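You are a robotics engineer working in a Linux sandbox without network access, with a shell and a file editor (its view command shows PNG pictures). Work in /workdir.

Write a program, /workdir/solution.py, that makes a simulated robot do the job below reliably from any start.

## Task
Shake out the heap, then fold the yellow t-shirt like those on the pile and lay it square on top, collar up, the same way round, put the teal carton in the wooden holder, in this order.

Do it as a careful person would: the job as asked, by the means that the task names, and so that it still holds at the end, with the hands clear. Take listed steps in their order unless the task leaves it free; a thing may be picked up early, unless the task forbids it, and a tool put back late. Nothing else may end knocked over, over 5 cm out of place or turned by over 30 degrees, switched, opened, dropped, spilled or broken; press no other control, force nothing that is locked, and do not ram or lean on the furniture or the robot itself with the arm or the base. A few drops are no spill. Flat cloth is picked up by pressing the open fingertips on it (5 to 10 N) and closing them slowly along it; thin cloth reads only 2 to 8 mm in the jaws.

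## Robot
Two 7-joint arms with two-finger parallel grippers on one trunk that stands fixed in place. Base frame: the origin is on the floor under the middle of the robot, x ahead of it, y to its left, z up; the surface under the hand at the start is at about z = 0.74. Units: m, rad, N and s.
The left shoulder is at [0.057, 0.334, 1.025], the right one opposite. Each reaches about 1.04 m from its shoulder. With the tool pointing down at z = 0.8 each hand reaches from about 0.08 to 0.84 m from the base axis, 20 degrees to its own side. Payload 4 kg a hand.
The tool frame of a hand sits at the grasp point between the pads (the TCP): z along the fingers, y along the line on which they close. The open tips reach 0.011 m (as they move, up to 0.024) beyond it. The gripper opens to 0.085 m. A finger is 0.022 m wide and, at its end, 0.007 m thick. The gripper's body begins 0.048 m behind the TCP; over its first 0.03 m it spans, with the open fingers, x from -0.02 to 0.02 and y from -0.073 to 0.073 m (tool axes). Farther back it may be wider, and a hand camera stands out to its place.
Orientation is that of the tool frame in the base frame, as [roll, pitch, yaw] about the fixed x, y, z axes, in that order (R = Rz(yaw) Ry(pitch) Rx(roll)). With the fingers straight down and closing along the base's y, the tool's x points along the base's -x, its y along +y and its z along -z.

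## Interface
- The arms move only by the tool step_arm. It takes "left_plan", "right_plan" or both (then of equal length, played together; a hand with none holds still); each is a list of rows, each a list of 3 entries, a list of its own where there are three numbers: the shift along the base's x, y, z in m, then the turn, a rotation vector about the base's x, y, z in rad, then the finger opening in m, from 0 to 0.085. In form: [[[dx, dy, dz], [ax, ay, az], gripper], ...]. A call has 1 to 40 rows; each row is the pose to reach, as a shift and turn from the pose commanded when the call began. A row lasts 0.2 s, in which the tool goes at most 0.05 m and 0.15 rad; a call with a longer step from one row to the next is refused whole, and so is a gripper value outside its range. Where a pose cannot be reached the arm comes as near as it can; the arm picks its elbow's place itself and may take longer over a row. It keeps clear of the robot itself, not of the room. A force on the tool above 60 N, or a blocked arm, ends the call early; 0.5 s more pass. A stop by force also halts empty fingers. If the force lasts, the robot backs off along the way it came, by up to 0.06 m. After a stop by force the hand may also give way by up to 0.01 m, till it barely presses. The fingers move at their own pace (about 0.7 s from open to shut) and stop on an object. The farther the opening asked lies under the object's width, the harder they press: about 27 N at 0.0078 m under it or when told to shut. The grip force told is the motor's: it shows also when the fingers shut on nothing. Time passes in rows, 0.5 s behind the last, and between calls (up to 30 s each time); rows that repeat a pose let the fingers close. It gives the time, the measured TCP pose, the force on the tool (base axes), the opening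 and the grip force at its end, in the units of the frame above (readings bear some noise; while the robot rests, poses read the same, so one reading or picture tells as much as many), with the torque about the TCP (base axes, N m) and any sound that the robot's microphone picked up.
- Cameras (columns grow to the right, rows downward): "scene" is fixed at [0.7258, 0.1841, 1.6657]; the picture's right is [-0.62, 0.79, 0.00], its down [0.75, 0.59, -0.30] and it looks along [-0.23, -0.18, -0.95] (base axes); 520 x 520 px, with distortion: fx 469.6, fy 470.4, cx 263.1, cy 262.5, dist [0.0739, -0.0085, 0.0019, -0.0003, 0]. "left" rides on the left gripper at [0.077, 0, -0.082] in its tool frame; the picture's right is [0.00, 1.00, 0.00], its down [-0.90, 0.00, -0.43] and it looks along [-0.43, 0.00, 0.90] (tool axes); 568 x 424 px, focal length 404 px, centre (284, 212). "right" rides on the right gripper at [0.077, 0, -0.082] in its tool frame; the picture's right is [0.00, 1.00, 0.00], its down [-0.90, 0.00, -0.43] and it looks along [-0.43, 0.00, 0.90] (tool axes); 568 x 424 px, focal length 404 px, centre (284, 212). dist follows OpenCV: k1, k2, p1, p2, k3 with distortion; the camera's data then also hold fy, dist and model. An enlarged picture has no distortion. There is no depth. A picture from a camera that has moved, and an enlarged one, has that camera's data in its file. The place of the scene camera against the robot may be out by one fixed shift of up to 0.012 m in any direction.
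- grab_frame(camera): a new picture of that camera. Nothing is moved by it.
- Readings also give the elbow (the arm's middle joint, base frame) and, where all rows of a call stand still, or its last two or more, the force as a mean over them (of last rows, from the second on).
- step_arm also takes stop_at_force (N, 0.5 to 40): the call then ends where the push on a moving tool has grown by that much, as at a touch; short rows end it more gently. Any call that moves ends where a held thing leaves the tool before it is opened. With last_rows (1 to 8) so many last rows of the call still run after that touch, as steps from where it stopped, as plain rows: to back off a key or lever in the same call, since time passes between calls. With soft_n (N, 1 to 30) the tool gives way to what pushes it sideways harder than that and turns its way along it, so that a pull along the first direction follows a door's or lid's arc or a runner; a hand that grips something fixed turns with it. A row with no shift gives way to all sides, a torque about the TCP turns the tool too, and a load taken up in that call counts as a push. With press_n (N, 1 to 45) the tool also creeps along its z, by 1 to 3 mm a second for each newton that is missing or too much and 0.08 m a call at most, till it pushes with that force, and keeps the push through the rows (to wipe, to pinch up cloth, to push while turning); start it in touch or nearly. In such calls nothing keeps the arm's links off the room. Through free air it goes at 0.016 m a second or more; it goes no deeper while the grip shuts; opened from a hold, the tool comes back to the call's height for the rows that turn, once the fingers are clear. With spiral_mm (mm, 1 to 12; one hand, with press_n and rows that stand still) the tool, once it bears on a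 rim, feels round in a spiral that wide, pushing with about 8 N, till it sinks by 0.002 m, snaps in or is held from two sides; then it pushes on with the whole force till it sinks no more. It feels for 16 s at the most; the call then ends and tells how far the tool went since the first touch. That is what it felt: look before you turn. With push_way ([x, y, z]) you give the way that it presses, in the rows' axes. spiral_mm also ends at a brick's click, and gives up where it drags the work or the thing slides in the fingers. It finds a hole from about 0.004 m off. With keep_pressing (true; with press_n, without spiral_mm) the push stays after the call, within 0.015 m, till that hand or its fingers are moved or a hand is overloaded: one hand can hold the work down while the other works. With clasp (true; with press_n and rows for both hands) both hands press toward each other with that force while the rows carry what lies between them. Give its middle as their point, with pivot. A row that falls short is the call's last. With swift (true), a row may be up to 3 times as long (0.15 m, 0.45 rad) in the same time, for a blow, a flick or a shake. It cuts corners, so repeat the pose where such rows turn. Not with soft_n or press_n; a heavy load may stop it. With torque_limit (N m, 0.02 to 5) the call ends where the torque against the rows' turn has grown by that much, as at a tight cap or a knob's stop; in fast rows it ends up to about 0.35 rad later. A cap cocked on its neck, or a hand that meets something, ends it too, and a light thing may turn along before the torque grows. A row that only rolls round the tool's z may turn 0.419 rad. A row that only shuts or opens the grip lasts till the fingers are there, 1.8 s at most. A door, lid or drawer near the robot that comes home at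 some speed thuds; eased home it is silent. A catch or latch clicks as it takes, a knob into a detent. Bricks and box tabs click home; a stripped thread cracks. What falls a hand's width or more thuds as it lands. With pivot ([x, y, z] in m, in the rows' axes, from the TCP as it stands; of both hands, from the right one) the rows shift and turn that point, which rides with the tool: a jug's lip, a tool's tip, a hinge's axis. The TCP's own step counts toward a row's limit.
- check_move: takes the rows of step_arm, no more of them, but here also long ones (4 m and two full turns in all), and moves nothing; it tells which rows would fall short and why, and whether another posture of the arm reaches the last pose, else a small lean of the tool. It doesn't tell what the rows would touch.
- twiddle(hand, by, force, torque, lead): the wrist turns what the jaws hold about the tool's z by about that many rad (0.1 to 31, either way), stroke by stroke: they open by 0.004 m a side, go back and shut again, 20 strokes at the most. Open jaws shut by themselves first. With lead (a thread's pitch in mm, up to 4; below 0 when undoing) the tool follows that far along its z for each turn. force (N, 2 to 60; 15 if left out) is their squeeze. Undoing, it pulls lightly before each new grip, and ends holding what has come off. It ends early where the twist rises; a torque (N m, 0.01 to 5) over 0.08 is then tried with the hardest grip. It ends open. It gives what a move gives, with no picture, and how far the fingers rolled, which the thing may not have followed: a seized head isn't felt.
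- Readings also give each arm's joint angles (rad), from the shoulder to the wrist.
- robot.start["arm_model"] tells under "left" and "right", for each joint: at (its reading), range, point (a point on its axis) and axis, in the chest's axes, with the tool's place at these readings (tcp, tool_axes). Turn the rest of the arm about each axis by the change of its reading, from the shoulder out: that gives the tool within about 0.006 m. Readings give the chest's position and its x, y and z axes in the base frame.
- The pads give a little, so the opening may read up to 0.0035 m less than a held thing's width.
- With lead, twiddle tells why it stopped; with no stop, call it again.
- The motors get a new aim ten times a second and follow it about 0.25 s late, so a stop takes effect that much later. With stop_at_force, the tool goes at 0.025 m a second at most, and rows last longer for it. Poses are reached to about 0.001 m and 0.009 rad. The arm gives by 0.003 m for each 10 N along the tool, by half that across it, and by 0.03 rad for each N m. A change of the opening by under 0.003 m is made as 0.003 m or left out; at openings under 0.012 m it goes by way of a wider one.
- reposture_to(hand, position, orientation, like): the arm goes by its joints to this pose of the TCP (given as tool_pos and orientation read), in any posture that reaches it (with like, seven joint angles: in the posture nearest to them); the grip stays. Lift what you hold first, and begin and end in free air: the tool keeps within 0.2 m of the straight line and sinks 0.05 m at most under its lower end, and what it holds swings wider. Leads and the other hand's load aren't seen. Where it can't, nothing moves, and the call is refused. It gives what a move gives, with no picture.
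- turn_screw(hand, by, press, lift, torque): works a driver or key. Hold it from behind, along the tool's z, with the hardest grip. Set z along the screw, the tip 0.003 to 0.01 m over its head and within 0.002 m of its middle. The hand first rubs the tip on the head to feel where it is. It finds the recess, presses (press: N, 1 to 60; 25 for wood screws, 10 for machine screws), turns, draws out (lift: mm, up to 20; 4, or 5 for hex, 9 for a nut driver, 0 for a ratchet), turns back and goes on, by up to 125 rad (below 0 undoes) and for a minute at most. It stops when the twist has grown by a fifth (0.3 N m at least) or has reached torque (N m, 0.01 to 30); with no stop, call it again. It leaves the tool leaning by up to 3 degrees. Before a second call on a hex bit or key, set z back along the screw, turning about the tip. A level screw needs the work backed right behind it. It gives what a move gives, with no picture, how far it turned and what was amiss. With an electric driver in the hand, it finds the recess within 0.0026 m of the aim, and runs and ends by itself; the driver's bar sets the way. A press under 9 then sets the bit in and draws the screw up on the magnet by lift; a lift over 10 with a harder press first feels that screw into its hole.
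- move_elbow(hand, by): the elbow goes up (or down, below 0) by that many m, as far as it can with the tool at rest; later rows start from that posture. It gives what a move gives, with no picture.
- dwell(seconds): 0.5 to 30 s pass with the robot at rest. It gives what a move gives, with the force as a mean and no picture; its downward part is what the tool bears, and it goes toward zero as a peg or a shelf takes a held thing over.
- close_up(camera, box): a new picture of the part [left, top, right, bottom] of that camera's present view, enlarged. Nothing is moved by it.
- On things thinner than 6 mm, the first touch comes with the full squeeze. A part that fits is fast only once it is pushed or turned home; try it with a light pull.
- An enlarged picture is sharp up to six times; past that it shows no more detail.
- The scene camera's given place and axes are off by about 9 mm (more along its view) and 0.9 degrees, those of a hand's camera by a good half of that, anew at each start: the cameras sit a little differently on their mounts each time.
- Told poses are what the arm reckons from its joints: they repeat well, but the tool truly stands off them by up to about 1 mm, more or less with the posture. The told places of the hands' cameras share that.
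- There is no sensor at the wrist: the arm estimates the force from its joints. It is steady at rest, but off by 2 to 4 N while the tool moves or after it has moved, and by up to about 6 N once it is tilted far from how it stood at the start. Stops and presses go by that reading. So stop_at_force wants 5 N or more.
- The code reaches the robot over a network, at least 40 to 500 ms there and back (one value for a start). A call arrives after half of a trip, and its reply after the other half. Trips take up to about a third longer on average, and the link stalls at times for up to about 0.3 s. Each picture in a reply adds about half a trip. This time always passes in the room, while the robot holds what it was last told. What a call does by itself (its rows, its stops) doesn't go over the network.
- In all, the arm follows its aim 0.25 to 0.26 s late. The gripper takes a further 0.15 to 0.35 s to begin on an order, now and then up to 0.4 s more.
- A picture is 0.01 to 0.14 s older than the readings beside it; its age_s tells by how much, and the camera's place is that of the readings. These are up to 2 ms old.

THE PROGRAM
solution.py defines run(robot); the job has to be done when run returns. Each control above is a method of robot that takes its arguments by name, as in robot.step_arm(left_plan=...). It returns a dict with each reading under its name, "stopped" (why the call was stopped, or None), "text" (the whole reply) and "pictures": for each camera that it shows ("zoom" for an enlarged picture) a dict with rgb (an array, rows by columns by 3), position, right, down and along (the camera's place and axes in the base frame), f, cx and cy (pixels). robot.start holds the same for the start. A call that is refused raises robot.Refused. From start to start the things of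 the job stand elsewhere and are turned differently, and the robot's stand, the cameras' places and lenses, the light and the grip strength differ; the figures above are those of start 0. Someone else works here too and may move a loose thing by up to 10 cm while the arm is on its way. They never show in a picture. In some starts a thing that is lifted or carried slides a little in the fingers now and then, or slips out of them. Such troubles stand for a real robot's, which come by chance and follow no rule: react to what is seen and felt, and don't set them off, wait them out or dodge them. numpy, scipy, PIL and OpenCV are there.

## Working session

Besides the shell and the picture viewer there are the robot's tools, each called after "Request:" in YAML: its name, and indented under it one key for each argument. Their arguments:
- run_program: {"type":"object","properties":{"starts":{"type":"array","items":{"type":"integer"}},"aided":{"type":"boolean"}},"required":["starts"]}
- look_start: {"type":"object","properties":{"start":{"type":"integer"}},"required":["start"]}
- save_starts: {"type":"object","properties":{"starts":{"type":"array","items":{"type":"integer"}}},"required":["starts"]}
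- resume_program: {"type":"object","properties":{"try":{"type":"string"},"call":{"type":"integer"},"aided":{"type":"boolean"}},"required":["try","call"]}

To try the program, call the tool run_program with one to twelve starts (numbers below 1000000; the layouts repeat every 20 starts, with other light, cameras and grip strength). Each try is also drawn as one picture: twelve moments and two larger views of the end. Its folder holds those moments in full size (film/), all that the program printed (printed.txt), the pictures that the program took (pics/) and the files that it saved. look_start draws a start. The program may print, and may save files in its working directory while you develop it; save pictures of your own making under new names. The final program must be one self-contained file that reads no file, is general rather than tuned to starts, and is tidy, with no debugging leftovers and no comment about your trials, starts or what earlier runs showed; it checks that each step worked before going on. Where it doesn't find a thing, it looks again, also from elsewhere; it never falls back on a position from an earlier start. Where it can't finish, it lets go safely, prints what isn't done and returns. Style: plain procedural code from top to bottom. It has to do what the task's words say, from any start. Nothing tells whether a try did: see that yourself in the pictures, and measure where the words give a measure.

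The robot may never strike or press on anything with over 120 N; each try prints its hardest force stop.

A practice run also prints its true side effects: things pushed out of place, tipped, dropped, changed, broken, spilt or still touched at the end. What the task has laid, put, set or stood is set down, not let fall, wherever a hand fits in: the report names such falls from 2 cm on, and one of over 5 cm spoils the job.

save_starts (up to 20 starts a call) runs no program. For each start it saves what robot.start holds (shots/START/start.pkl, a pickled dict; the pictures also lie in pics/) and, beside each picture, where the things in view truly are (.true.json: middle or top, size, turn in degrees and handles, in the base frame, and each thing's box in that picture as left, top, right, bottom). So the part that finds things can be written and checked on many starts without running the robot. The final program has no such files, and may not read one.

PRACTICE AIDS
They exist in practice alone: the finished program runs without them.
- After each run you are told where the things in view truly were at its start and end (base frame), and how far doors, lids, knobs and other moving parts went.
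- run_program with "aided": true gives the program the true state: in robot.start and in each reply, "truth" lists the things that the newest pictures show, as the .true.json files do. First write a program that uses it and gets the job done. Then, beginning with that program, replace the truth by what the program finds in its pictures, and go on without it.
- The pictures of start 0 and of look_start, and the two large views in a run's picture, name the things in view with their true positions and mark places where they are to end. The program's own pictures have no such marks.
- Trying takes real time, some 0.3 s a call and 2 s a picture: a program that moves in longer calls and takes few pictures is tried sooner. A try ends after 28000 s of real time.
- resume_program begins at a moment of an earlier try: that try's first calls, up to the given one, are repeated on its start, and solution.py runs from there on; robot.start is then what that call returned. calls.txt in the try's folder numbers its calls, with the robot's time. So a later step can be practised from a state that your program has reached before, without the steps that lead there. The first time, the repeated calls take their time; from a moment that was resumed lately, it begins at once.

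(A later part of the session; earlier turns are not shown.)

View /workdir/view/m.jpg

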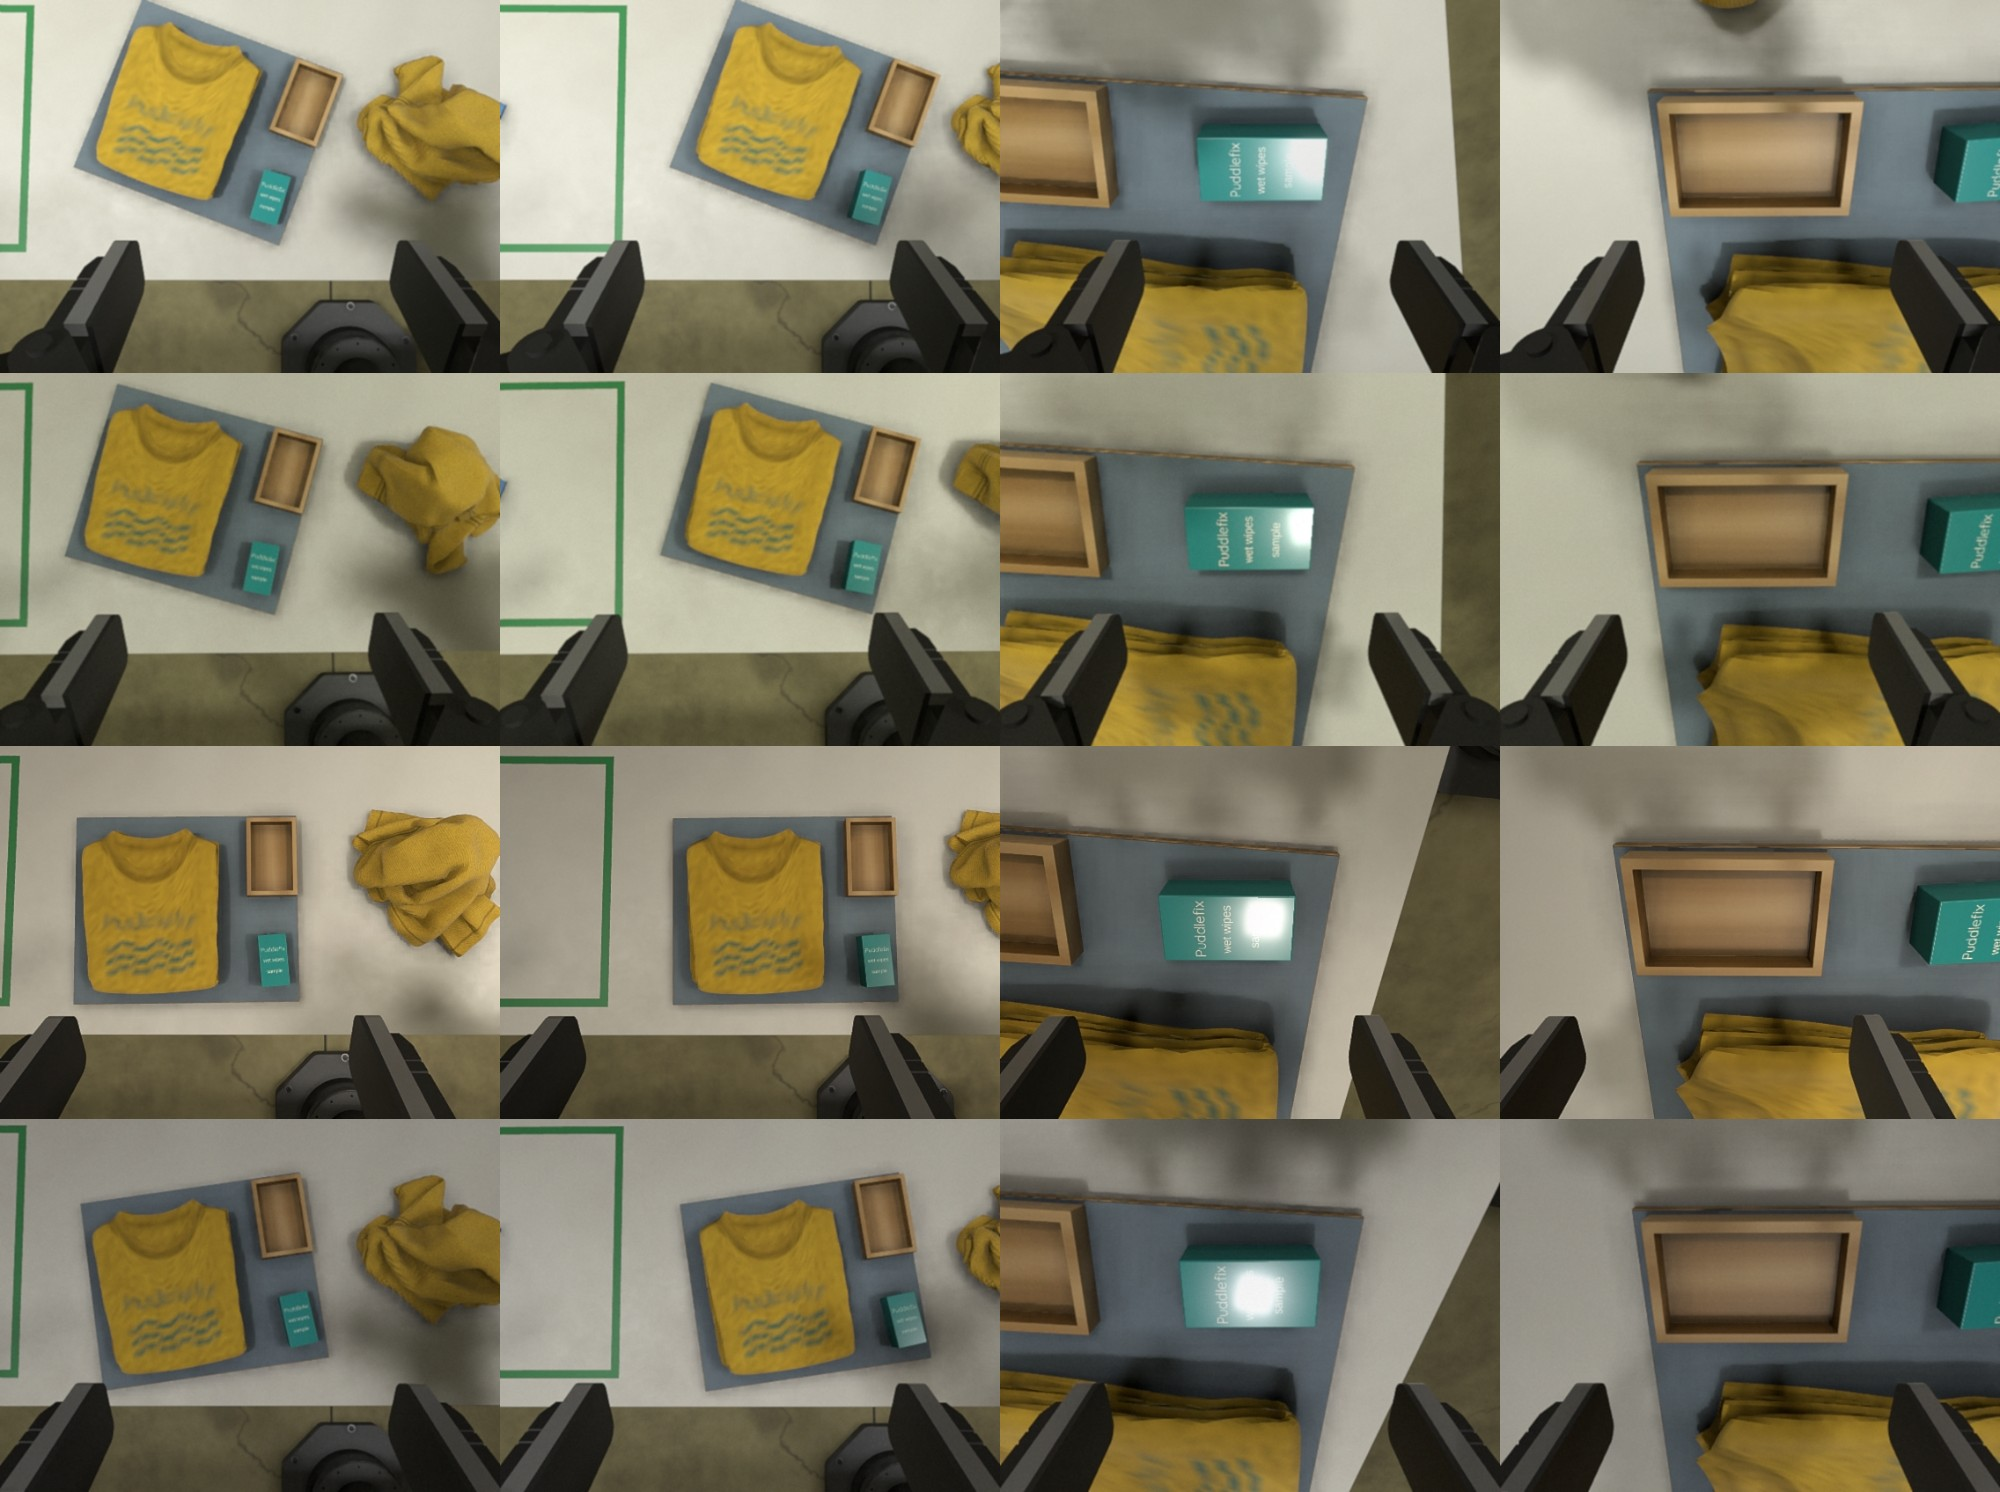

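```bash
cd /workdir; ls dev dev/old runs; cat dev/a_core.py
```

```text
dev:
a_core.py
b_cloth.py
base.py
c_shape.py
col.py
d_fold.py
dbg.py
e1.py
e10.py
e11.py
e12.py
e13.py
e14.py
e2.py
e3.py
e4.py
e5.py
e6.py
e7.py
e8.py
e9.py
fake.py
grid.py
kin.py
kin2.py
last.sh
lib.py
mk.sh
mont.py
old
r.sh
show.py

dev/old:
a_core.py
b_cloth.py

runs:
002_start0
003_start0
004_start0
004_start13
004_start15
004_start5
005_start15
006_start15
007_start15
008_start15
009_start0
009_start1
009_start11
009_start14
009_start2
009_start3
009_start4
009_start5
009_start6
009_start7
009_start8
009_start9
010_start8
011_start8
012_start8
013_start4
014_start4
015_start4
016_start1
016_start10
016_start13
016_start16
016_start17
016_start18
016_start19
016_start2
016_start3
016_start5
016_start7
016_start9
"""Shake out a t-shirt, fold it, lay it on its pile, then put the carton in its holder."""
import cv2
import numpy as np
from scipy import ndimage, optimize
from scipy.spatial.transform import Rotation
import pickle, time  #DBG
_log = open('log.txt', 'w')  #DBG
def log(*a): print(*a, file=_log, flush=True)  #DBG

TABLE = 0.74
UP = np.array([0.0, 0.0, 1.0])
HANDS = ("left", "right")
SIDE = {"left": 1, "right": -1}
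SHOULDER = {hand: np.array([0.06, 0.334 * SIDE[hand], 1.025]) for hand in HANDS}
UPPER_ARM, FOREARM, WRIST_TO_TCP, TIP = 0.421, 0.314, 0.309, 0.02
ELBOW_UP = [0.24, 0.2, 0.05, 1.64, 0.03, 1.11, -0.21]
OPEN = 0.085
CLOTH_IN_JAWS = 0.0009

# The top view: rows run toward the robot, columns to its right.
PIXEL = 0.002
VIEW_X, VIEW_Y = (0.40, 1.10), (-0.50, 0.70)

bot = {}


class Failed(Exception):
    """A step cannot be finished."""


# ---------------------------------------------------------------- geometry

def unit(v):
    return np.asarray(v, float) / max(np.linalg.norm(v), 1e-9)


def heading(angle):
    return np.array([np.cos(angle), np.sin(angle)])


def bearing(v):
    return np.arctan2(v[1], v[0])


def wrap(angle, period=2 * np.pi):
    return (angle + period / 2) % period - period / 2


def left_of(v):
    return np.array([-v[1], v[0]])


def at(xy, height):
    return np.array([xy[0], xy[1], TABLE + height])


def turn(vector):
    return Rotation.from_rotvec(vector).as_matrix()


def angle_between(axes, others):
    return Rotation.from_matrix(axes @ others.T).magnitude()


def aim(yaw, tilt=0.0, toward=None):
    """Tool axes: fingers down, camera on the side of yaw, then the tips swung toward a bearing."""
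    toward = yaw if toward is None else toward
    swing = turn(tilt * np.array([np.sin(toward), -np.cos(toward), 0.0]))
    return swing @ turn(yaw * UP) @ np.diag([1.0, -1.0, -1.0])


def outward(hand, point):
    return bearing(point[:2] - SHOULDER[hand][:2])


def arm_joints(hand, point, axes):
    """Elbow and wrist for a tool pose with the elbow up, or None where the arm does not reach."""
    wrist = point - WRIST_TO_TCP * axes[:, 2]
    span = wrist - SHOULDER[hand]
    length = np.linalg.norm(span)
    if not 0.27 < length < 0.715:
        return None
    rise = np.arcsin(span[2] / length) + np.arccos(
        (length ** 2 + UPPER_ARM ** 2 - FOREARM ** 2) / (2 * length * UPPER_ARM))
    elbow = SHOULDER[hand] + UPPER_ARM * np.append(np.cos(rise) * unit(span[:2]), np.sin(rise))
    return (elbow, wrist) if unit(wrist - elbow) @ axes[:, 2] > np.cos(1.9) else None


def within_reach(hand, point, axes):
    """The pose, swung about the fingertips as little as it takes for the arm to reach it."""
    tip = point + TIP * axes[:, 2]
    swing = unit(np.cross(axes[:, 2], tip - SHOULDER[hand]))
    near = np.linalg.norm(point - WRIST_TO_TCP * axes[:, 2] - SHOULDER[hand]) < 0.3
    for angle in np.arange(0, 1.6, 0.02):
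        swung = turn((-angle if near else angle) * swing) @ axes
        if arm_joints(hand, tip - TIP * swung[:, 2], swung):
            return tip - TIP * swung[:, 2], swung
    return point, axes


def arm_balls(hand, point, axes):
    """Centres and radii of balls that cover the hand, its camera and the arm."""
    joints = arm_joints(hand, point, axes)
    if joints is None:
        return None
    elbow, wrist = joints
    on_tool = np.array([[0, 0, 0, 0.025], [0, 0.04, -0.06, 0.03], [0, -0.04, -0.06, 0.03], [0.077, 0, -0.1, 0.035],
                        [0, 0, -0.12, 0.045], [0.05, 0, -0.17, 0.05], [0, 0, -0.21, 0.05], [0, 0, -0.26, 0.055]])
    links = np.vstack([np.linspace(wrist, elbow, 6), np.linspace(elbow, SHOULDER[hand], 6)])
    return np.vstack([point + on_tool[:, :3] @ axes.T, links]), np.append(on_tool[:, 3], np.full(12, 0.06))


def arm_gap(poses):
    """Least distance between the two arms at these poses; below zero where they meet or do not reach."""
    balls = [arm_balls(hand, *poses[hand][:2]) for hand in poses]
    if any(b is None for b in balls):
        return -1.0
    if len(balls) == 1:
        return 1.0
    (a, ra), (b, rb) = balls
    return (np.linalg.norm(a[:, None] - b[None], axis=2) - ra[:, None] - rb[None]).min()


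def clear_axes(points, yaws):
    """Tool axes for hands at these points, tilted as little as reach and the gap between the arms allow."""
    combos = [(0.0, {})]
    for hand, point in points.items():
        options = []
        for veer in (0.0, 0.5, 1.0):
            toward = outward(hand, point) - SIDE[hand] * veer
            tilts = [t for t in np.arange(0, 1.5, 0.1) if arm_joints(hand, point, aim(yaws[hand], t, toward))]
            options += [(t + 0.1 * veer, aim(yaws[hand], t, toward)) for t in tilts[:7:2]]
        options = options or [(9.0, within_reach(hand, point, aim(yaws[hand]))[1])]
        combos = [(cost + more, {**chosen, hand: (point, axes)}) for cost, chosen in combos for more, axes in options]
    widest = None
    for _, chosen in sorted(combos, key=lambda combo: combo[0]):
        gap = arm_gap(chosen)
        if widest is None or gap > widest[0]:
            widest = gap, chosen
        if gap > 0.035:
            break
    return {hand: pose[1] for hand, pose in widest[1].items()}


# ---------------------------------------------------------------- moving

def place(hand):
    return np.array(bot["reading"][hand + "_tool_pos"], float)


def attitude(hand):
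    return Rotation.from_euler("xyz", bot["reading"][hand + "_orientation"]).as_matrix()


def jaws(hand):
    return bot["reading"][hand + "_opening"]


def holds_cloth(hand):
    return bot["goal"][hand][2] < 0.002 and jaws(hand) > CLOTH_IN_JAWS


def subdivide(stations, longest, widest):
    """Rows of {hand: (point, axes, opening)} from the first station through the others, in bounded steps."""
    rows = []
    for start, end in zip(stations, stations[1:]):
        legs = {hand: (end[hand][0] - start[hand][0], Rotation.from_matrix(end[hand][1] @ start[hand][1].T).as_rotvec())
                for hand in end}
        count = max(max(np.linalg.norm(way) / longest, np.linalg.norm(spin) / widest, 1) for way, spin in legs.values())
        for share in np.linspace(0, 1, int(np.ceil(count)) + 1)[1:]:
            rows.append({hand: (start[hand][0] + share * way, turn(share * spin) @ start[hand][1], end[hand][2])
                         for hand, (way, spin) in legs.items()})
    return rows


def move(paths, pace=0.045, rest=0, **options):
    """Take each hand through its (point, axes, opening) stations, in step; None keeps a value.

    Returns why the move did not get to its end, or None.
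    """
    paths = {hand: path if isinstance(path, list) else [path] for hand, path in paths.items()}
    stations = [{hand: bot["goal"][hand] for hand in paths}]
    for k in range(max(map(len, paths.values()))):
        stations.append({hand: [old if new is None else new for old, new in zip(stations[-1][hand], path[:k + 1][-1])]
                         for hand, path in paths.items()})
    swift = pace > 0.05
    rows = [{hand: (*within_reach(hand, *pose[:2]), pose[2]) for hand, pose in row.items()}
            for row in subdivide(stations, pace, 0.26 if swift else 0.12)]
    rows = subdivide(stations[:1] + rows, *((0.148, 0.4) if swift else (0.049, 0.148)))
    rows += rows[-1:] * (rest + swift)
    if swift:
        options["swift"] = True
    log('  rows', len(rows), 'gap %.3f' % min(arm_gap({**bot['goal'], **row}) for row in rows[::2] + rows[-1:]))  #DBG
    for first in range(0, len(rows), 40):
        batch, plans = rows[first:first + 40], {}
        for hand in paths:
            point, axes, _ = bot["goal"][hand]
            plans[hand + "_plan"] = [[(p - point).tolist(), Rotation.from_matrix(a @ axes.T).as_rotvec().tolist(), float(o)]
                                     for p, a, o in (row[hand] for row in batch)]
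        _t = time.time()  #DBG
        bot["reading"] = bot["robot"].step_arm(**plans, **options)
        stopped = bot["reading"]["stopped"]
        for hand, (point, axes, opening) in batch[-1].items():
            log(' ', hand[0], 't=%.1f' % bot['reading']['time'], 'w%.0f' % (time.time() - _t), np.round(place(hand), 3), 'e%.3f' % np.linalg.norm(place(hand) - point), 'r%.2f' % Rotation.from_matrix(attitude(hand) @ axes.T).magnitude(), jaws(hand), bot['reading'][hand + '_wrist_force'], np.round(bot['reading'][hand + '_joint angles'], 1).tolist(), (stopped or '')[:90])  #DBG
            if "press_n" in options:
                point = place(hand) - 0.0003 * options["press_n"] * UP
            elif stopped or np.linalg.norm(place(hand) - point) > 0.012 or angle_between(attitude(hand), axes) > 0.1:
                point, axes, stopped = place(hand), attitude(hand), stopped or "the arm fell short"
            bot["goal"][hand] = point, axes, opening
        if stopped:
            return stopped
    return None


def shift(hands, by, opening=None, **options):
    return move({hand: (bot["goal"][hand][0] + by, None, opening) for hand in hands}, **options)


def rest_pose(hand):
    return np.array([0.45, 0.33 * SIDE[hand], 1.05]), aim(0, 0.2), OPEN


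def settle_posture(hand):
    """Bring an empty hand to its rest pose with the elbow up and the last joint in mid range."""
    point, axes, _ = rest_pose(hand)
    bot["reading"] = bot["robot"].reposture_to(hand=hand, position=point.tolist(), like=ELBOW_UP,
                                               orientation=Rotation.from_matrix(axes).as_euler("xyz").tolist())
    log('posture', hand, bot['reading']['time'], bot['reading'][hand + '_joint angles'])  #DBG
    bot["goal"][hand] = place(hand), attitude(hand), bot["goal"][hand][2]


def begin(robot):
    bot.update(robot=robot, reading=robot.start)
    bot["goal"] = {hand: (place(hand), attitude(hand), min(jaws(hand), OPEN)) for hand in HANDS}
    bot["goal"] = {h: (p, a, o if o > 0.02 else 0.0) for h, (p, a, o) in bot["goal"].items()}  #DBG


# ---------------------------------------------------------------- seeing

def picture(camera, box=None):
    if box is None:
        reply = bot["robot"].grab_frame(camera=camera)
    else:
        reply = bot["robot"].close_up(camera=camera, box=box)
    bot['truth'] = {t['name']: t for t in (reply.get('truth') or [])[::-1]} or bot.get('truth', {})  #DBG
    return reply["pictures"][camera if box is None else "zoom"]


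def project(shot, points):
    offset = points - shot["position"]
    depth = np.maximum(offset @ shot["along"], 1e-3)
    return (shot["cx"] + shot["f"] * (offset @ shot["right"]) / depth,
            shot["cy"] + shot["f"] * (offset @ shot["down"]) / depth)


def to_table(pixels):
    """Top view pixels (column, row) as places (x, y)."""
    return np.array([VIEW_X[1], VIEW_Y[1]]) - PIXEL * np.asarray(pixels, float)[..., ::-1]


def to_view(places):
    return ((np.array([VIEW_X[1], VIEW_Y[1]]) - np.asarray(places)) / PIXEL)[..., ::-1]


def view_grid():
    rows, columns = np.mgrid[:round(np.ptp(VIEW_X) / PIXEL), :round(np.ptp(VIEW_Y) / PIXEL)]
    return to_table(np.dstack([columns, rows]))


GRID = view_grid()


def top_view(shot, height=0.003):
    """The picture as seen from straight above, true at this height, with the table made neutral grey."""
    u, v = project(shot, np.dstack([GRID, np.full(GRID.shape[:2], TABLE + height)]))
    view = cv2.remap(shot["rgb"].astype(np.float32), u.astype(np.float32), v.astype(np.float32), cv2.INTER_LINEAR)
    colours = shot["rgb"][::4, ::4].reshape(-1, 3).astype(np.float32)
    pale = colours[np.ptp(colours, axis=1) < 0.25 * colours.max(axis=1)]
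    bright = pale[pale[:, 1] >= np.percentile(pale[:, 1], 60)] if len(pale) else colours
    return view / np.maximum(np.median(bright, axis=0), 1).astype(np.float32)


def hsv(view):
    return cv2.split(cv2.cvtColor(cv2.GaussianBlur(view, (0, 0), 0.7), cv2.COLOR_RGB2HSV))


def yellow(view):
    hue, saturation, value = hsv(view)
    return (hue > 35) & (hue < 60) & (saturation > 0.48) & (value > 0.08)


def disc(radius):
    size = 2 * max(round(radius / PIXEL), 1) + 1
    return cv2.getStructuringElement(cv2.MORPH_ELLIPSE, (size, size))


def blobs(mask, least_area):
    """The filled connected parts of a mask, the largest first."""
    labels, count = ndimage.label(cv2.morphologyEx(mask.astype(np.uint8), cv2.MORPH_OPEN, disc(0.002)))
    sizes = np.bincount(labels.ravel())[1:] * PIXEL ** 2
    return [ndimage.binary_fill_holes(labels == k + 1) for k in np.argsort(-sizes) if sizes[k] >= least_area]


def area(mask):
    return mask.sum() * PIXEL ** 2


def outline(mask):
    contours, _ = cv2.findContours(mask.astype(np.uint8), cv2.RETR_EXTERNAL, cv2.CHAIN_APPROX_NONE)
    return to_table(max(contours, key=len)[:, 0])


def sample(image, places):
    pixels = to_view(places)
    return ndimage.map_coordinates(image.astype(np.float32), [pixels[..., 1], pixels[..., 0]], order=1,
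                                   mode="nearest")

def dump(name, shot, view=None, marks=(), **extra):  #DBG
    bot['n'] = bot.get('n', 0) + 1  #DBG
    name = '%02d_%s' % (bot['n'], name)  #DBG
    pickle.dump(dict(shot=shot, truth=bot.get('truth'), **extra), open(name + '.pkl', 'wb'))  #DBG
    if view is None:  #DBG
        cv2.imwrite(name + '.png', shot['rgb'][:, :, ::-1]); return  #DBG
    im = np.clip(view[:, :, ::-1] * 215, 0, 255).astype(np.uint8).copy()  #DBG
    for m in marks:  #DBG
        q = np.round(to_view(np.atleast_2d(m)[:, :2])).astype(np.int32)  #DBG
        cv2.circle(im, tuple(map(int, q[0])), 3, (0, 0, 255), 1)  #DBG
        cv2.polylines(im, [q], False, (255, 0, 0), 1)  #DBG
    cv2.imwrite(name + '.png', im[30:340, 220:560] if not extra.get('pile') else im[70:340, 10:280])  #DBG
    t = bot.get('truth', {}).get('yellow t-shirt')  #DBG
    log('DUMP', name, {k: t[k] for k in ('own_corners', 'neck', 'lies_open', 'top_z')} if t else '')  #DBG
```

```bash
cd /workdir; cat dev/b_cloth.py dev/c_shape.py
```

```text
# ---------------------------------------------------------------- handling cloth

LAY_Y = -0.07


def fingertips(axes, opening):
    """From the TCP to the lowest edge of the fingertips."""
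    return axes @ [-0.011 * np.clip(8 * axes[2, 0], -1, 1), 0, 0.024 - 0.013 * (opening / OPEN) ** 2]


def holding(point, axes):
    """The station of a shut hand that has its cloth at this point."""
    return point - TIP * axes[:, 2], axes, None


def held(hand):
    point, axes, _ = bot["goal"][hand]
    return point + TIP * axes[:, 2]


def pinch_poses(hand, spot, across, facing=None, opening=0.04):
    """Reachable (cost, point, axes, yaw) to pinch a spot, the best first.

    The jaws should close along across, with the camera on the side of the bearing facing.
    """
    poses = []
    facing = outward(hand, spot) if facing is None else facing
    for twist in np.arange(-1.5, 1.51, 0.15):
        yaw = facing + wrap(bearing(across) + np.pi / 2 + twist - facing, np.pi)
        for tilt in np.arange(-0.4, 1.01, 0.1):
            axes = aim(yaw, tilt)
            point = at(spot, 0) - fingertips(axes, opening)
            if abs(wrap(yaw - outward(hand, spot))) < 2.5 and arm_joints(hand, point, axes):
                poses.append((twist ** 2 + (0.6 if tilt > 0 else 1.2) * tilt ** 2, point, axes, yaw))
    return sorted(poses, key=lambda pose: pose[0])


def plan_pinch(spots, opening=0.04):
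    """(cost, {hand: (point, axes, yaw)}) for {hand: (spot, across[, facing])} with the arms clear of each other."""
    choices = {hand: pinch_poses(hand, *spots[hand], opening=opening) for hand in spots}
    combos = [(0.0, {})]
    for hand, poses in choices.items():
        combos = [(cost + pose[0], {**chosen, hand: pose[1:]}) for cost, chosen in combos for pose in poses[:80]]
    for cost, chosen in sorted(combos, key=lambda combo: combo[0])[:3000:1 if len(spots) == 1 else 5]:
        if arm_gap(chosen) > 0.025:
            return cost, chosen
    return np.inf, None


def approach(poses, opening, height=0.08):
    """Bring the hands over their poses, and the idle hand out of the way."""
    goals = {hand: [(poses[hand][0] + height * UP, poses[hand][1], opening) if hand in poses else rest_pose(hand)]
             for hand in HANDS}
    if max(np.linalg.norm(goals[hand][0][0] - bot["goal"][hand][0]) for hand in poses) > 0.2:
        for hand in poses:
            goals[hand].insert(0, (goals[hand][0][0] + [0, 0.06 * SIDE[hand], 0.06], poses[hand][1], opening))
    move(goals, pace=0.09)


def pinch(poses, opening=0.04):
    """Press the open fingertips on the cloth and close them; tells whether every hand has cloth."""
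    approach(poses, opening)
    move({hand: (pose[0] + 0.003 * UP, pose[1], None) for hand, pose in poses.items()}, pace=0.03)
    move({hand: [(None, None, opening), (None, None, 0.0)] for hand in poses}, press_n=7, push_way=[0, 0, -1])
    return all(holds_cloth(hand) for hand in poses)


def let_go(away, opening=0.035):
    """Open the jaws and leave the way given for each hand, then upward."""
    move({hand: (None, None, opening) for hand in away})
    move({hand: [(bot["goal"][hand][0] + np.append(way, height), None, None) for height in (0.015, 0.08)]
          for hand, way in away.items()})


def shake(hands):
    """Jerk the hanging shirt up and down, to and fro."""
    jerks = [np.array([0.05, 0, -0.09]), np.array([0.05, 0, -0.09]), np.zeros(3), np.zeros(3)] * 3
    return move({hand: [(bot["goal"][hand][0] + jerk, None, None) for jerk in jerks] for hand in hands}, pace=0.14)


def look_at_table():
    """Top view and mask of the loose shirt."""
    move({"left": rest_pose("left"), "right": (np.array([0.53, LAY_Y, 1.3]), aim(0, 0.55), OPEN)}, pace=0.09)
    shot = picture("right")
    view = top_view(shot)
    found = blobs(yellow(view) & (GRID[..., 1] < 0.27), 0.005)
    bot['shot'] = shot  #DBG
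    return view, found[0]


def corners(mask):
    """The corners of the shirt's hull in order, each as (place, way out, share of cloth around it)."""
    hull = cv2.convexHull(outline(mask).astype(np.float32))
    found = []
    cloth = GRID[mask]
    for point in cv2.approxPolyDP(hull, 0.014, True)[:, 0]:
        near = cloth[np.linalg.norm(cloth - point, axis=1) < 0.05]
        found.append((point.astype(float), unit(point - near.mean(axis=0)), len(near) * PIXEL ** 2 / (np.pi * 0.05 ** 2)))
    return found


def farthest(mask, way):
    points = outline(mask)
    reach = points @ way
    return points[reach > reach.max() - 0.003].mean(axis=0)


# ---------------------------------------------------------------- the shirt's shape

# Half the outline of a flat t-shirt: toward the collar, to the left; the collar's tips are at zero.
LENGTH, HALF_WIDTH = 0.44, 0.155
HALF_PATTERN = np.array([[-0.013, 0], [-0.01, 0.03], [0, 0.05], [-0.05, 0.15], [-0.1, 0.235], [-0.185, 0.197],
                         [-0.18, HALF_WIDTH], [-LENGTH, HALF_WIDTH], [-LENGTH, 0]])
PATTERN = np.vstack([HALF_PATTERN, HALF_PATTERN[-2:0:-1] * [1, -1]])


def from_frame(frame, points):
    """Points given along and across a frame (x, y, angle) as places on the table."""
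    along = heading(frame[2])
    return frame[:2] + np.asarray(points) @ np.array([along, left_of(along)])


def into_frame(frame, places):
    along = heading(frame[2])
    return (np.asarray(places) - frame[:2]) @ np.array([along, left_of(along)]).T


def filled(polygon):
    return cv2.fillPoly(np.zeros(GRID.shape[:2], np.uint8), [np.round(to_view(polygon)).astype(np.int32)], 1) > 0


def along_edges(polygon, step=0.008):
    return np.vstack([np.linspace(a, b, max(round(np.linalg.norm(b - a) / step), 1), endpoint=False)
                      for a, b in zip(polygon, np.roll(polygon, -1, axis=0))])


def edge_distance(mask):
    """Distance from the mask's edge, below zero inside."""
    inside = mask.astype(np.uint8)
    return PIXEL * (cv2.distanceTransform(1 - inside, cv2.DIST_L2, 3) - cv2.distanceTransform(inside, cv2.DIST_L2, 3))


def fit_pattern(mask, angles):
    """The frame in which the flat pattern fits the mask best, and how much of the two overlaps."""
    distance, points = edge_distance(mask), along_edges(PATTERN)
    middle = GRID[mask].mean(axis=0)
    fits = []
    for angle in angles:
        frame = np.append(middle + 0.215 * heading(angle), angle)
        for scale in (0.03, 0.006):
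            frame = optimize.least_squares(lambda f: sample(distance, from_frame(f, points)), frame, loss="cauchy",
                                           f_scale=scale, x_scale=[1, 1, 5], diff_step=None, max_nfev=15).x
        pattern = filled(from_frame(frame, PATTERN))
        fits.append(((pattern & mask).sum() / (pattern | mask).sum(), frame))
    return max(fits, key=lambda fit: fit[0])[::-1]


def find_shoulders(mask):
    """The frame in which collar and shoulders of the pattern fit the mask's edge best, and the mean misfit."""
    distance = edge_distance(mask)
    top = along_edges(PATTERN, 0.005)
    top = top[(top[:, 0] > -0.062) & (abs(top[:, 1]) < 0.18)]
    weights = np.where(abs(top[:, 1]) < 0.065, 2.0, 1.0)
    chest = np.array([[along, across] for along in (-0.08, -0.11, -0.14) for across in np.linspace(-0.12, 0.12, 7)])

    def misfit(frame):
        off = np.minimum(abs(sample(distance, from_frame(frame, top))), 0.012)
        return np.average(off, weights=weights) + 0.02 * np.mean(sample(distance, from_frame(frame, chest)) > 0)

    edge = outline(mask)
    starts = []
    for k in range(0, len(edge), 5):
        angle = bearing(edge[k - 50] - edge[(k + 50) % len(edge)]) + np.pi / 2
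        starts += [np.append(edge[k] + 0.01 * heading(a), a) for a in (angle, angle + np.pi)]
    fits = [optimize.least_squares(lambda f: sample(distance, from_frame(f, top)), frame, loss="cauchy", f_scale=0.005,
                                   x_scale=[1, 1, 8], max_nfev=15).x for frame in sorted(starts, key=misfit)[:12]]
    frame = min(fits, key=misfit)
    return frame, misfit(frame)


def printed(view, mask):
    """Where the print shows on the cloth: it is much less red than the rest."""
    soft = cv2.GaussianBlur(view, (0, 0), 1)
    redness = soft[..., 0] / np.maximum(soft[..., 1], 0.02)
    inner = cv2.erode(mask.astype(np.uint8), disc(0.012)) > 0
    return inner & (redness < 0.9 * np.median(redness[mask])) & (soft[..., 1] > 0.55 * np.median(soft[mask][:, 1]))
```

```bash
cd /workdir; cat dev/d_fold.py dev/dbg.py dev/e11.py dev/e12.py dev/e13.py
```

```text
# ---------------------------------------------------------------- folding

def edge_at(mask, frame, along, side):
    """How far out the cloth reaches on one side of the frame's axis, at this place along it."""
    points = into_frame(frame, outline(mask))
    points = points[abs(points[:, 0] - along) <= max(0.008, abs(points[:, 0] - along).min())]
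    return (side * points[:, 1]).max()


def arc(start, end, rise, landing, count=7):
    """(share, point) on the way of an edge that is folded over from one spot to another."""
    for share in np.linspace(0, 1, count)[1:]:
        height = rise * np.linalg.norm(end - start) * np.sin(np.pi * share) + landing * share
        yield share, at(start + (0.25 - 0.25 * np.cos(np.pi * share) + 0.5 * share) * (end - start), height)


def fold_edge(edge, target, landing=0.015):
    """Pinch the cloth at a place on its edge and lay that edge over onto the target."""
    way = unit(target - edge)
    hand = "left" if way[1] < 0 else "right"
    _, poses = plan_pinch({hand: (edge + 0.008 * way, way)}, 0.035)
    if not pinch(poses, 0.035):
        return False
    path = [holding(point, aim(poses[hand][2], 0.6 * share, bearing(-way)))
            for share, point in arc(edge + 0.008 * way, target - 0.012 * way, 0.4, landing)]
    move({hand: path}, pace=0.03)
    let_go({hand: 0.025 * way}, 0.03)
    return True


def fold_sides(mask, frame, half):
    hem = into_frame(frame, outline(mask))[:, 0].min()
    for side in (-1, 1):
        for along in (-0.125, hem + 0.04):
            reach = edge_at(mask, frame, along, side)
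            fold_edge(from_frame(frame, [along, side * reach]), from_frame(frame, [along, side * (2 * half - 0.006 - reach)]))
            mask = look([from_frame(frame, [[0, s * half], [-0.44, s * half]]) for s in (1, -1)])
    return mask


def box_frame(mask, angle):
    """(frame, length, width) of the smallest box round a mask; the frame sits in the middle, turned near angle."""
    middle, _, turned = cv2.minAreaRect(outline(mask).astype(np.float32))
    frame = np.array([*middle, angle + wrap(np.radians(turned) - angle, np.pi / 2)])
    return frame, *np.ptp(into_frame(frame, outline(mask)), axis=0)


def pinch_far_corners(mask, angle, inset):
    spots = {}
    for hand in HANDS:
        out = heading(angle + SIDE[hand] * np.pi / 4)
        spots[hand] = farthest(mask, out) - inset * out, out, angle - SIDE[hand] * np.pi / 4
    cost, poses = plan_pinch(spots)
    log('corners', cost, spots, [p[2] for p in poses.values()])  #DBG
    return pinch(poses)


def flipping(hand, angle, share, tilt=0.9):
    """Tool axes of a hand that carries a far corner over to the near end, so that it trails the cloth at the last."""
    toward = angle - SIDE[hand] * np.pi / 4
    return aim(toward - SIDE[hand] * share * np.pi / 2, 0.4 + share * (tilt - 0.4), toward)


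def fold_hem(mask, length):
    frame, whole, width = box_frame(mask, 0.0)
    pinch_far_corners(mask, frame[2], 0.014)
    scene()  #DBG
    paths = {}
    for hand in HANDS:
        start = held(hand)[:2]
        along, across = into_frame(frame, start)
        end = from_frame(frame, [2 * (length - whole / 2) - along + 0.012, across])
        paths[hand] = [holding(point, flipping(hand, frame[2], share, 0.8)) for share, point in arc(start, end, 0.36, 0.035, 9)]
    move(paths, pace=0.035)
    scene()  #DBG
    let_go({hand: 0.03 * heading(frame[2] + SIDE[hand] * 0.75 * np.pi) for hand in HANDS}, 0.03)


def carry_to_pile(mask, pile, top):
    frame, length, width = box_frame(mask, 0.0)
    pinch_far_corners(mask, frame[2], 0.016)
    scene()  #DBG
    half = np.linalg.norm(held("left") - held("right")) / 2

    def stations(frame, path):
        return {hand: [holding(at(from_frame(frame, [along, SIDE[hand] * half]), height), flipping(hand, frame[2], share))
                       for along, height, share in path] for hand in HANDS}
    end = length / 2
    move(stations(frame, [(end - 0.03, 0.06, 0.1), (end - 0.08, 0.15, 0.3), (end - 0.15, 0.22, 0.5), (end - 0.16, 0.31, 0.5)]), pace=0.03)
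    scene()  #DBG
    move(stations(pile, [(end - 0.01, top + length + 0.03, 0.5)]), pace=0.03, rest=3)
    scene()  #DBG
    move(stations(pile, [(end - 0.01, top + length - 0.03, 0.5), (0, top + end + 0.01, 0.75)]), pace=0.02)
    scene()  #DBG
    move(stations(pile, [(-end + 0.03, top + 0.045, 1), (-end + 0.01, top + 0.02, 1)]), pace=0.02)
    scene()  #DBG
    let_go({hand: 0.035 * heading(pile[2] + SIDE[hand] * 0.75 * np.pi) for hand in HANDS}, 0.03)


def look(marks=()):  #DBG
    view, mask = look_at_table()  #DBG
    dump('look', bot['shot'], view, marks, zoom=picture('right', [120, 30, 448, 330]))  #DBG
    return mask  #DBG
def scene(box=None): dump('mid', picture('scene', box))  #DBG


def hang(yaws):
    """Lift the shirt by two points, pull it taut and shake it."""
    line = (held("left") - held("right"))[:2]
    middle, width = (held("left") + held("right"))[:2] / 2, np.linalg.norm(line)
    swing = wrap(np.pi / 2 - bearing(line))
    stations = {hand: [] for hand in HANDS}
    for share, height in ((0, 0.12), (0.25, 0.24), (0.5, 0.34), (0.75, 0.44), (1, 0.52)):
        centre = middle + share * (np.array([0.66, LAY_Y]) - middle)
        half = 0.47 * width * heading(bearing(line) + share * swing)
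        points = {hand: at(centre + SIDE[hand] * half, height) for hand in HANDS}
        axes = clear_axes(points, {hand: yaws[hand] + share * (np.copysign(np.pi / 2, yaws[hand] + swing) - yaws[hand]) for hand in HANDS})
        for hand in HANDS:
            stations[hand].append((points[hand], axes[hand], None))
    yaws = {hand: np.copysign(np.pi / 2, yaws[hand] + swing) for hand in HANDS}
    move(stations)
    extra = (0.54 - width) / 2
    move({hand: (bot["goal"][hand][0] + [0, SIDE[hand] * extra, 0], None, None) for hand in HANDS},
         pace=0.003, stop_at_force=5)
    width = held("left")[1] - held("right")[1] - 0.012
    log('WIDTH', width)  #DBG
    shift(HANDS, np.zeros(3))
    move({hand: (bot["goal"][hand][0] - [0, SIDE[hand] * 0.006, 0], None, None) for hand in HANDS})
    shake(HANDS)
    return yaws, width


def run(robot):
    begin(robot)
    mask = look()
    frame, fit = fit_pattern(mask, [0])
    spots = {}
    for hand in HANDS:
        out = heading(frame[2] + SIDE[hand] * 0.75 * np.pi)
        spots[hand] = farthest(mask, out) - 0.014 * out, out, -SIDE[hand] * np.pi / 2
    cost, poses = plan_pinch(spots)
    log(cost, [p[2] for p in poses.values()])
    log('pinched', pinch(poses))
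    yaws, width = hang({h: p[2] for h, p in poses.items()})
    scene()
    def line(x, height, done):
        return {hand: holding(at([x, LAY_Y + SIDE[hand] * width / 2], height), aim(yaws[hand] + done * SIDE[hand] * np.pi / 4, 0.4)) for hand in HANDS}
    path = [line(0.5, 0.5, 0), line(0.40, 0.46, 0), line(0.41, 0.30, 0)]
    move({hand: [s[hand] for s in path] for hand in HANDS}, pace=0.04)
    scene()
    path = [line(0.5, 0.22, 0), line(0.62, 0.16, 0.3)]
    move({hand: [s[hand] for s in path] for hand in HANDS}, pace=0.04)
    scene()
    path = [line(0.78, 0.09, 0.7), line(0.905, 0.025, 1)]
    move({hand: [s[hand] for s in path] for hand in HANDS}, pace=0.04)
    scene()
    let_go({hand: np.array([0.01, 0.02 * SIDE[hand]]) for hand in HANDS})
    look()


def hang(yaws):
    """Lift the shirt by two points, pull it taut and shake it."""
    line = (held("left") - held("right"))[:2]
    middle, width = (held("left") + held("right"))[:2] / 2, np.linalg.norm(line)
    swing = wrap(np.pi / 2 - bearing(line))
    stations = {hand: [] for hand in HANDS}
    for share, height in ((0, 0.12), (0.25, 0.24), (0.5, 0.34), (0.75, 0.44), (1, 0.52)):
        centre = middle + share * (np.array([0.66, LAY_Y]) - middle)
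        half = 0.47 * width * heading(bearing(line) + share * swing)
        points = {hand: at(centre + SIDE[hand] * half, height) for hand in HANDS}
        axes = clear_axes(points, {hand: yaws[hand] + share * (np.copysign(np.pi / 2, yaws[hand] + swing) - yaws[hand]) for hand in HANDS})
        for hand in HANDS:
            stations[hand].append((points[hand], axes[hand], None))
    yaws = {hand: np.copysign(np.pi / 2, yaws[hand] + swing) for hand in HANDS}
    move(stations)
    extra = (0.54 - width) / 2
    move({hand: (bot["goal"][hand][0] + [0, SIDE[hand] * extra, 0], None, None) for hand in HANDS},
         pace=0.003, stop_at_force=5)
    width = held("left")[1] - held("right")[1] - 0.012
    log('WIDTH', width)  #DBG
    shift(HANDS, np.zeros(3))
    move({hand: (bot["goal"][hand][0] - [0, SIDE[hand] * 0.006, 0], None, None) for hand in HANDS})
    shake(HANDS)
    return yaws, width


def side_view():
    dump('mid', picture('scene'))

def run(robot):
    begin(robot)
    mask = look()
    frame, fit = fit_pattern(mask, [0])
    spots = {}
    pts = into_frame(frame, outline(mask))
    for hand in HANDS:
        out = heading(frame[2] + SIDE[hand] * 0.47)
        top = pts[abs(pts[:, 1] - SIDE[hand] * 0.145) < 0.005][:, 0].max()
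        spots[hand] = from_frame(frame, [top, SIDE[hand] * 0.145]) - 0.01 * out, out, -SIDE[hand] * np.pi / 2
    cost, poses = plan_pinch(spots)
    log(cost, [p[2] for p in poses.values()], [p[1][:, 2] for p in poses.values()])
    log('pinched', pinch(poses))
    yaws, width = hang({h: p[2] for h, p in poses.items()})
    scene()
    def line(x, height, tilt):
        return {hand: holding(at([x, LAY_Y + SIDE[hand] * width / 2], height), aim(yaws[hand], tilt, -SIDE[hand] * 0.5) if 0 else turn(tilt * np.array([0, -1, 0])) @ aim(yaws[hand], 0.4)) for hand in HANDS}
    path = [line(0.93, 0.46, 0.6), line(0.93, 0.37, 0.6), line(0.72, 0.21, 0.7)]
    move({hand: [s[hand] for s in path] for hand in HANDS}, pace=0.04)
    scene()
    path = [line(0.53, 0.07, 0.8)]
    move({hand: [s[hand] for s in path] for hand in HANDS}, pace=0.04)
    scene()
    path = [line(0.53, 0.025, 0.8)]
    move({hand: [s[hand] for s in path] for hand in HANDS}, pace=0.04)
    scene()
    let_go({hand: np.array([-0.03, 0.02 * SIDE[hand]]) for hand in HANDS}, 0.03)
    look()

def true_pile(robot):
    pile = max((t for t in robot.grab_frame(camera='scene')['truth'] if t['name'].startswith('folded')), key=lambda t: t['centre'][2])
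    return np.array([*pile['centre'][:2], np.radians(pile['yaw'] + 90)])

def see_pile(pf):
    move({'left': (np.array([0.52, 0.42, 1.12]), aim(0, 0.55), OPEN), 'right': rest_pose('right')}, pace=0.09)
    shot = picture('left')
    dump('look', shot, top_view(shot, 0.07), [from_frame(pf, np.array([[1, 1], [1, -1], [-1, -1], [-1, 1], [1, 1]]) * [0.1145, 0.0945])], pile=1)
    dump('mid', shot)

def run(robot):
    begin(robot)
    pf = true_pile(robot)
    mask = look()
    frame, fit = fit_pattern(mask, [np.pi])
    mask = fold_sides(mask, frame, 0.0945)
    fold_hem(mask, 0.229)
    mask = look()
    log(box_frame(mask, 0))
    carry_to_pile(mask, pf, 0.051)
    see_pile(pf)
```

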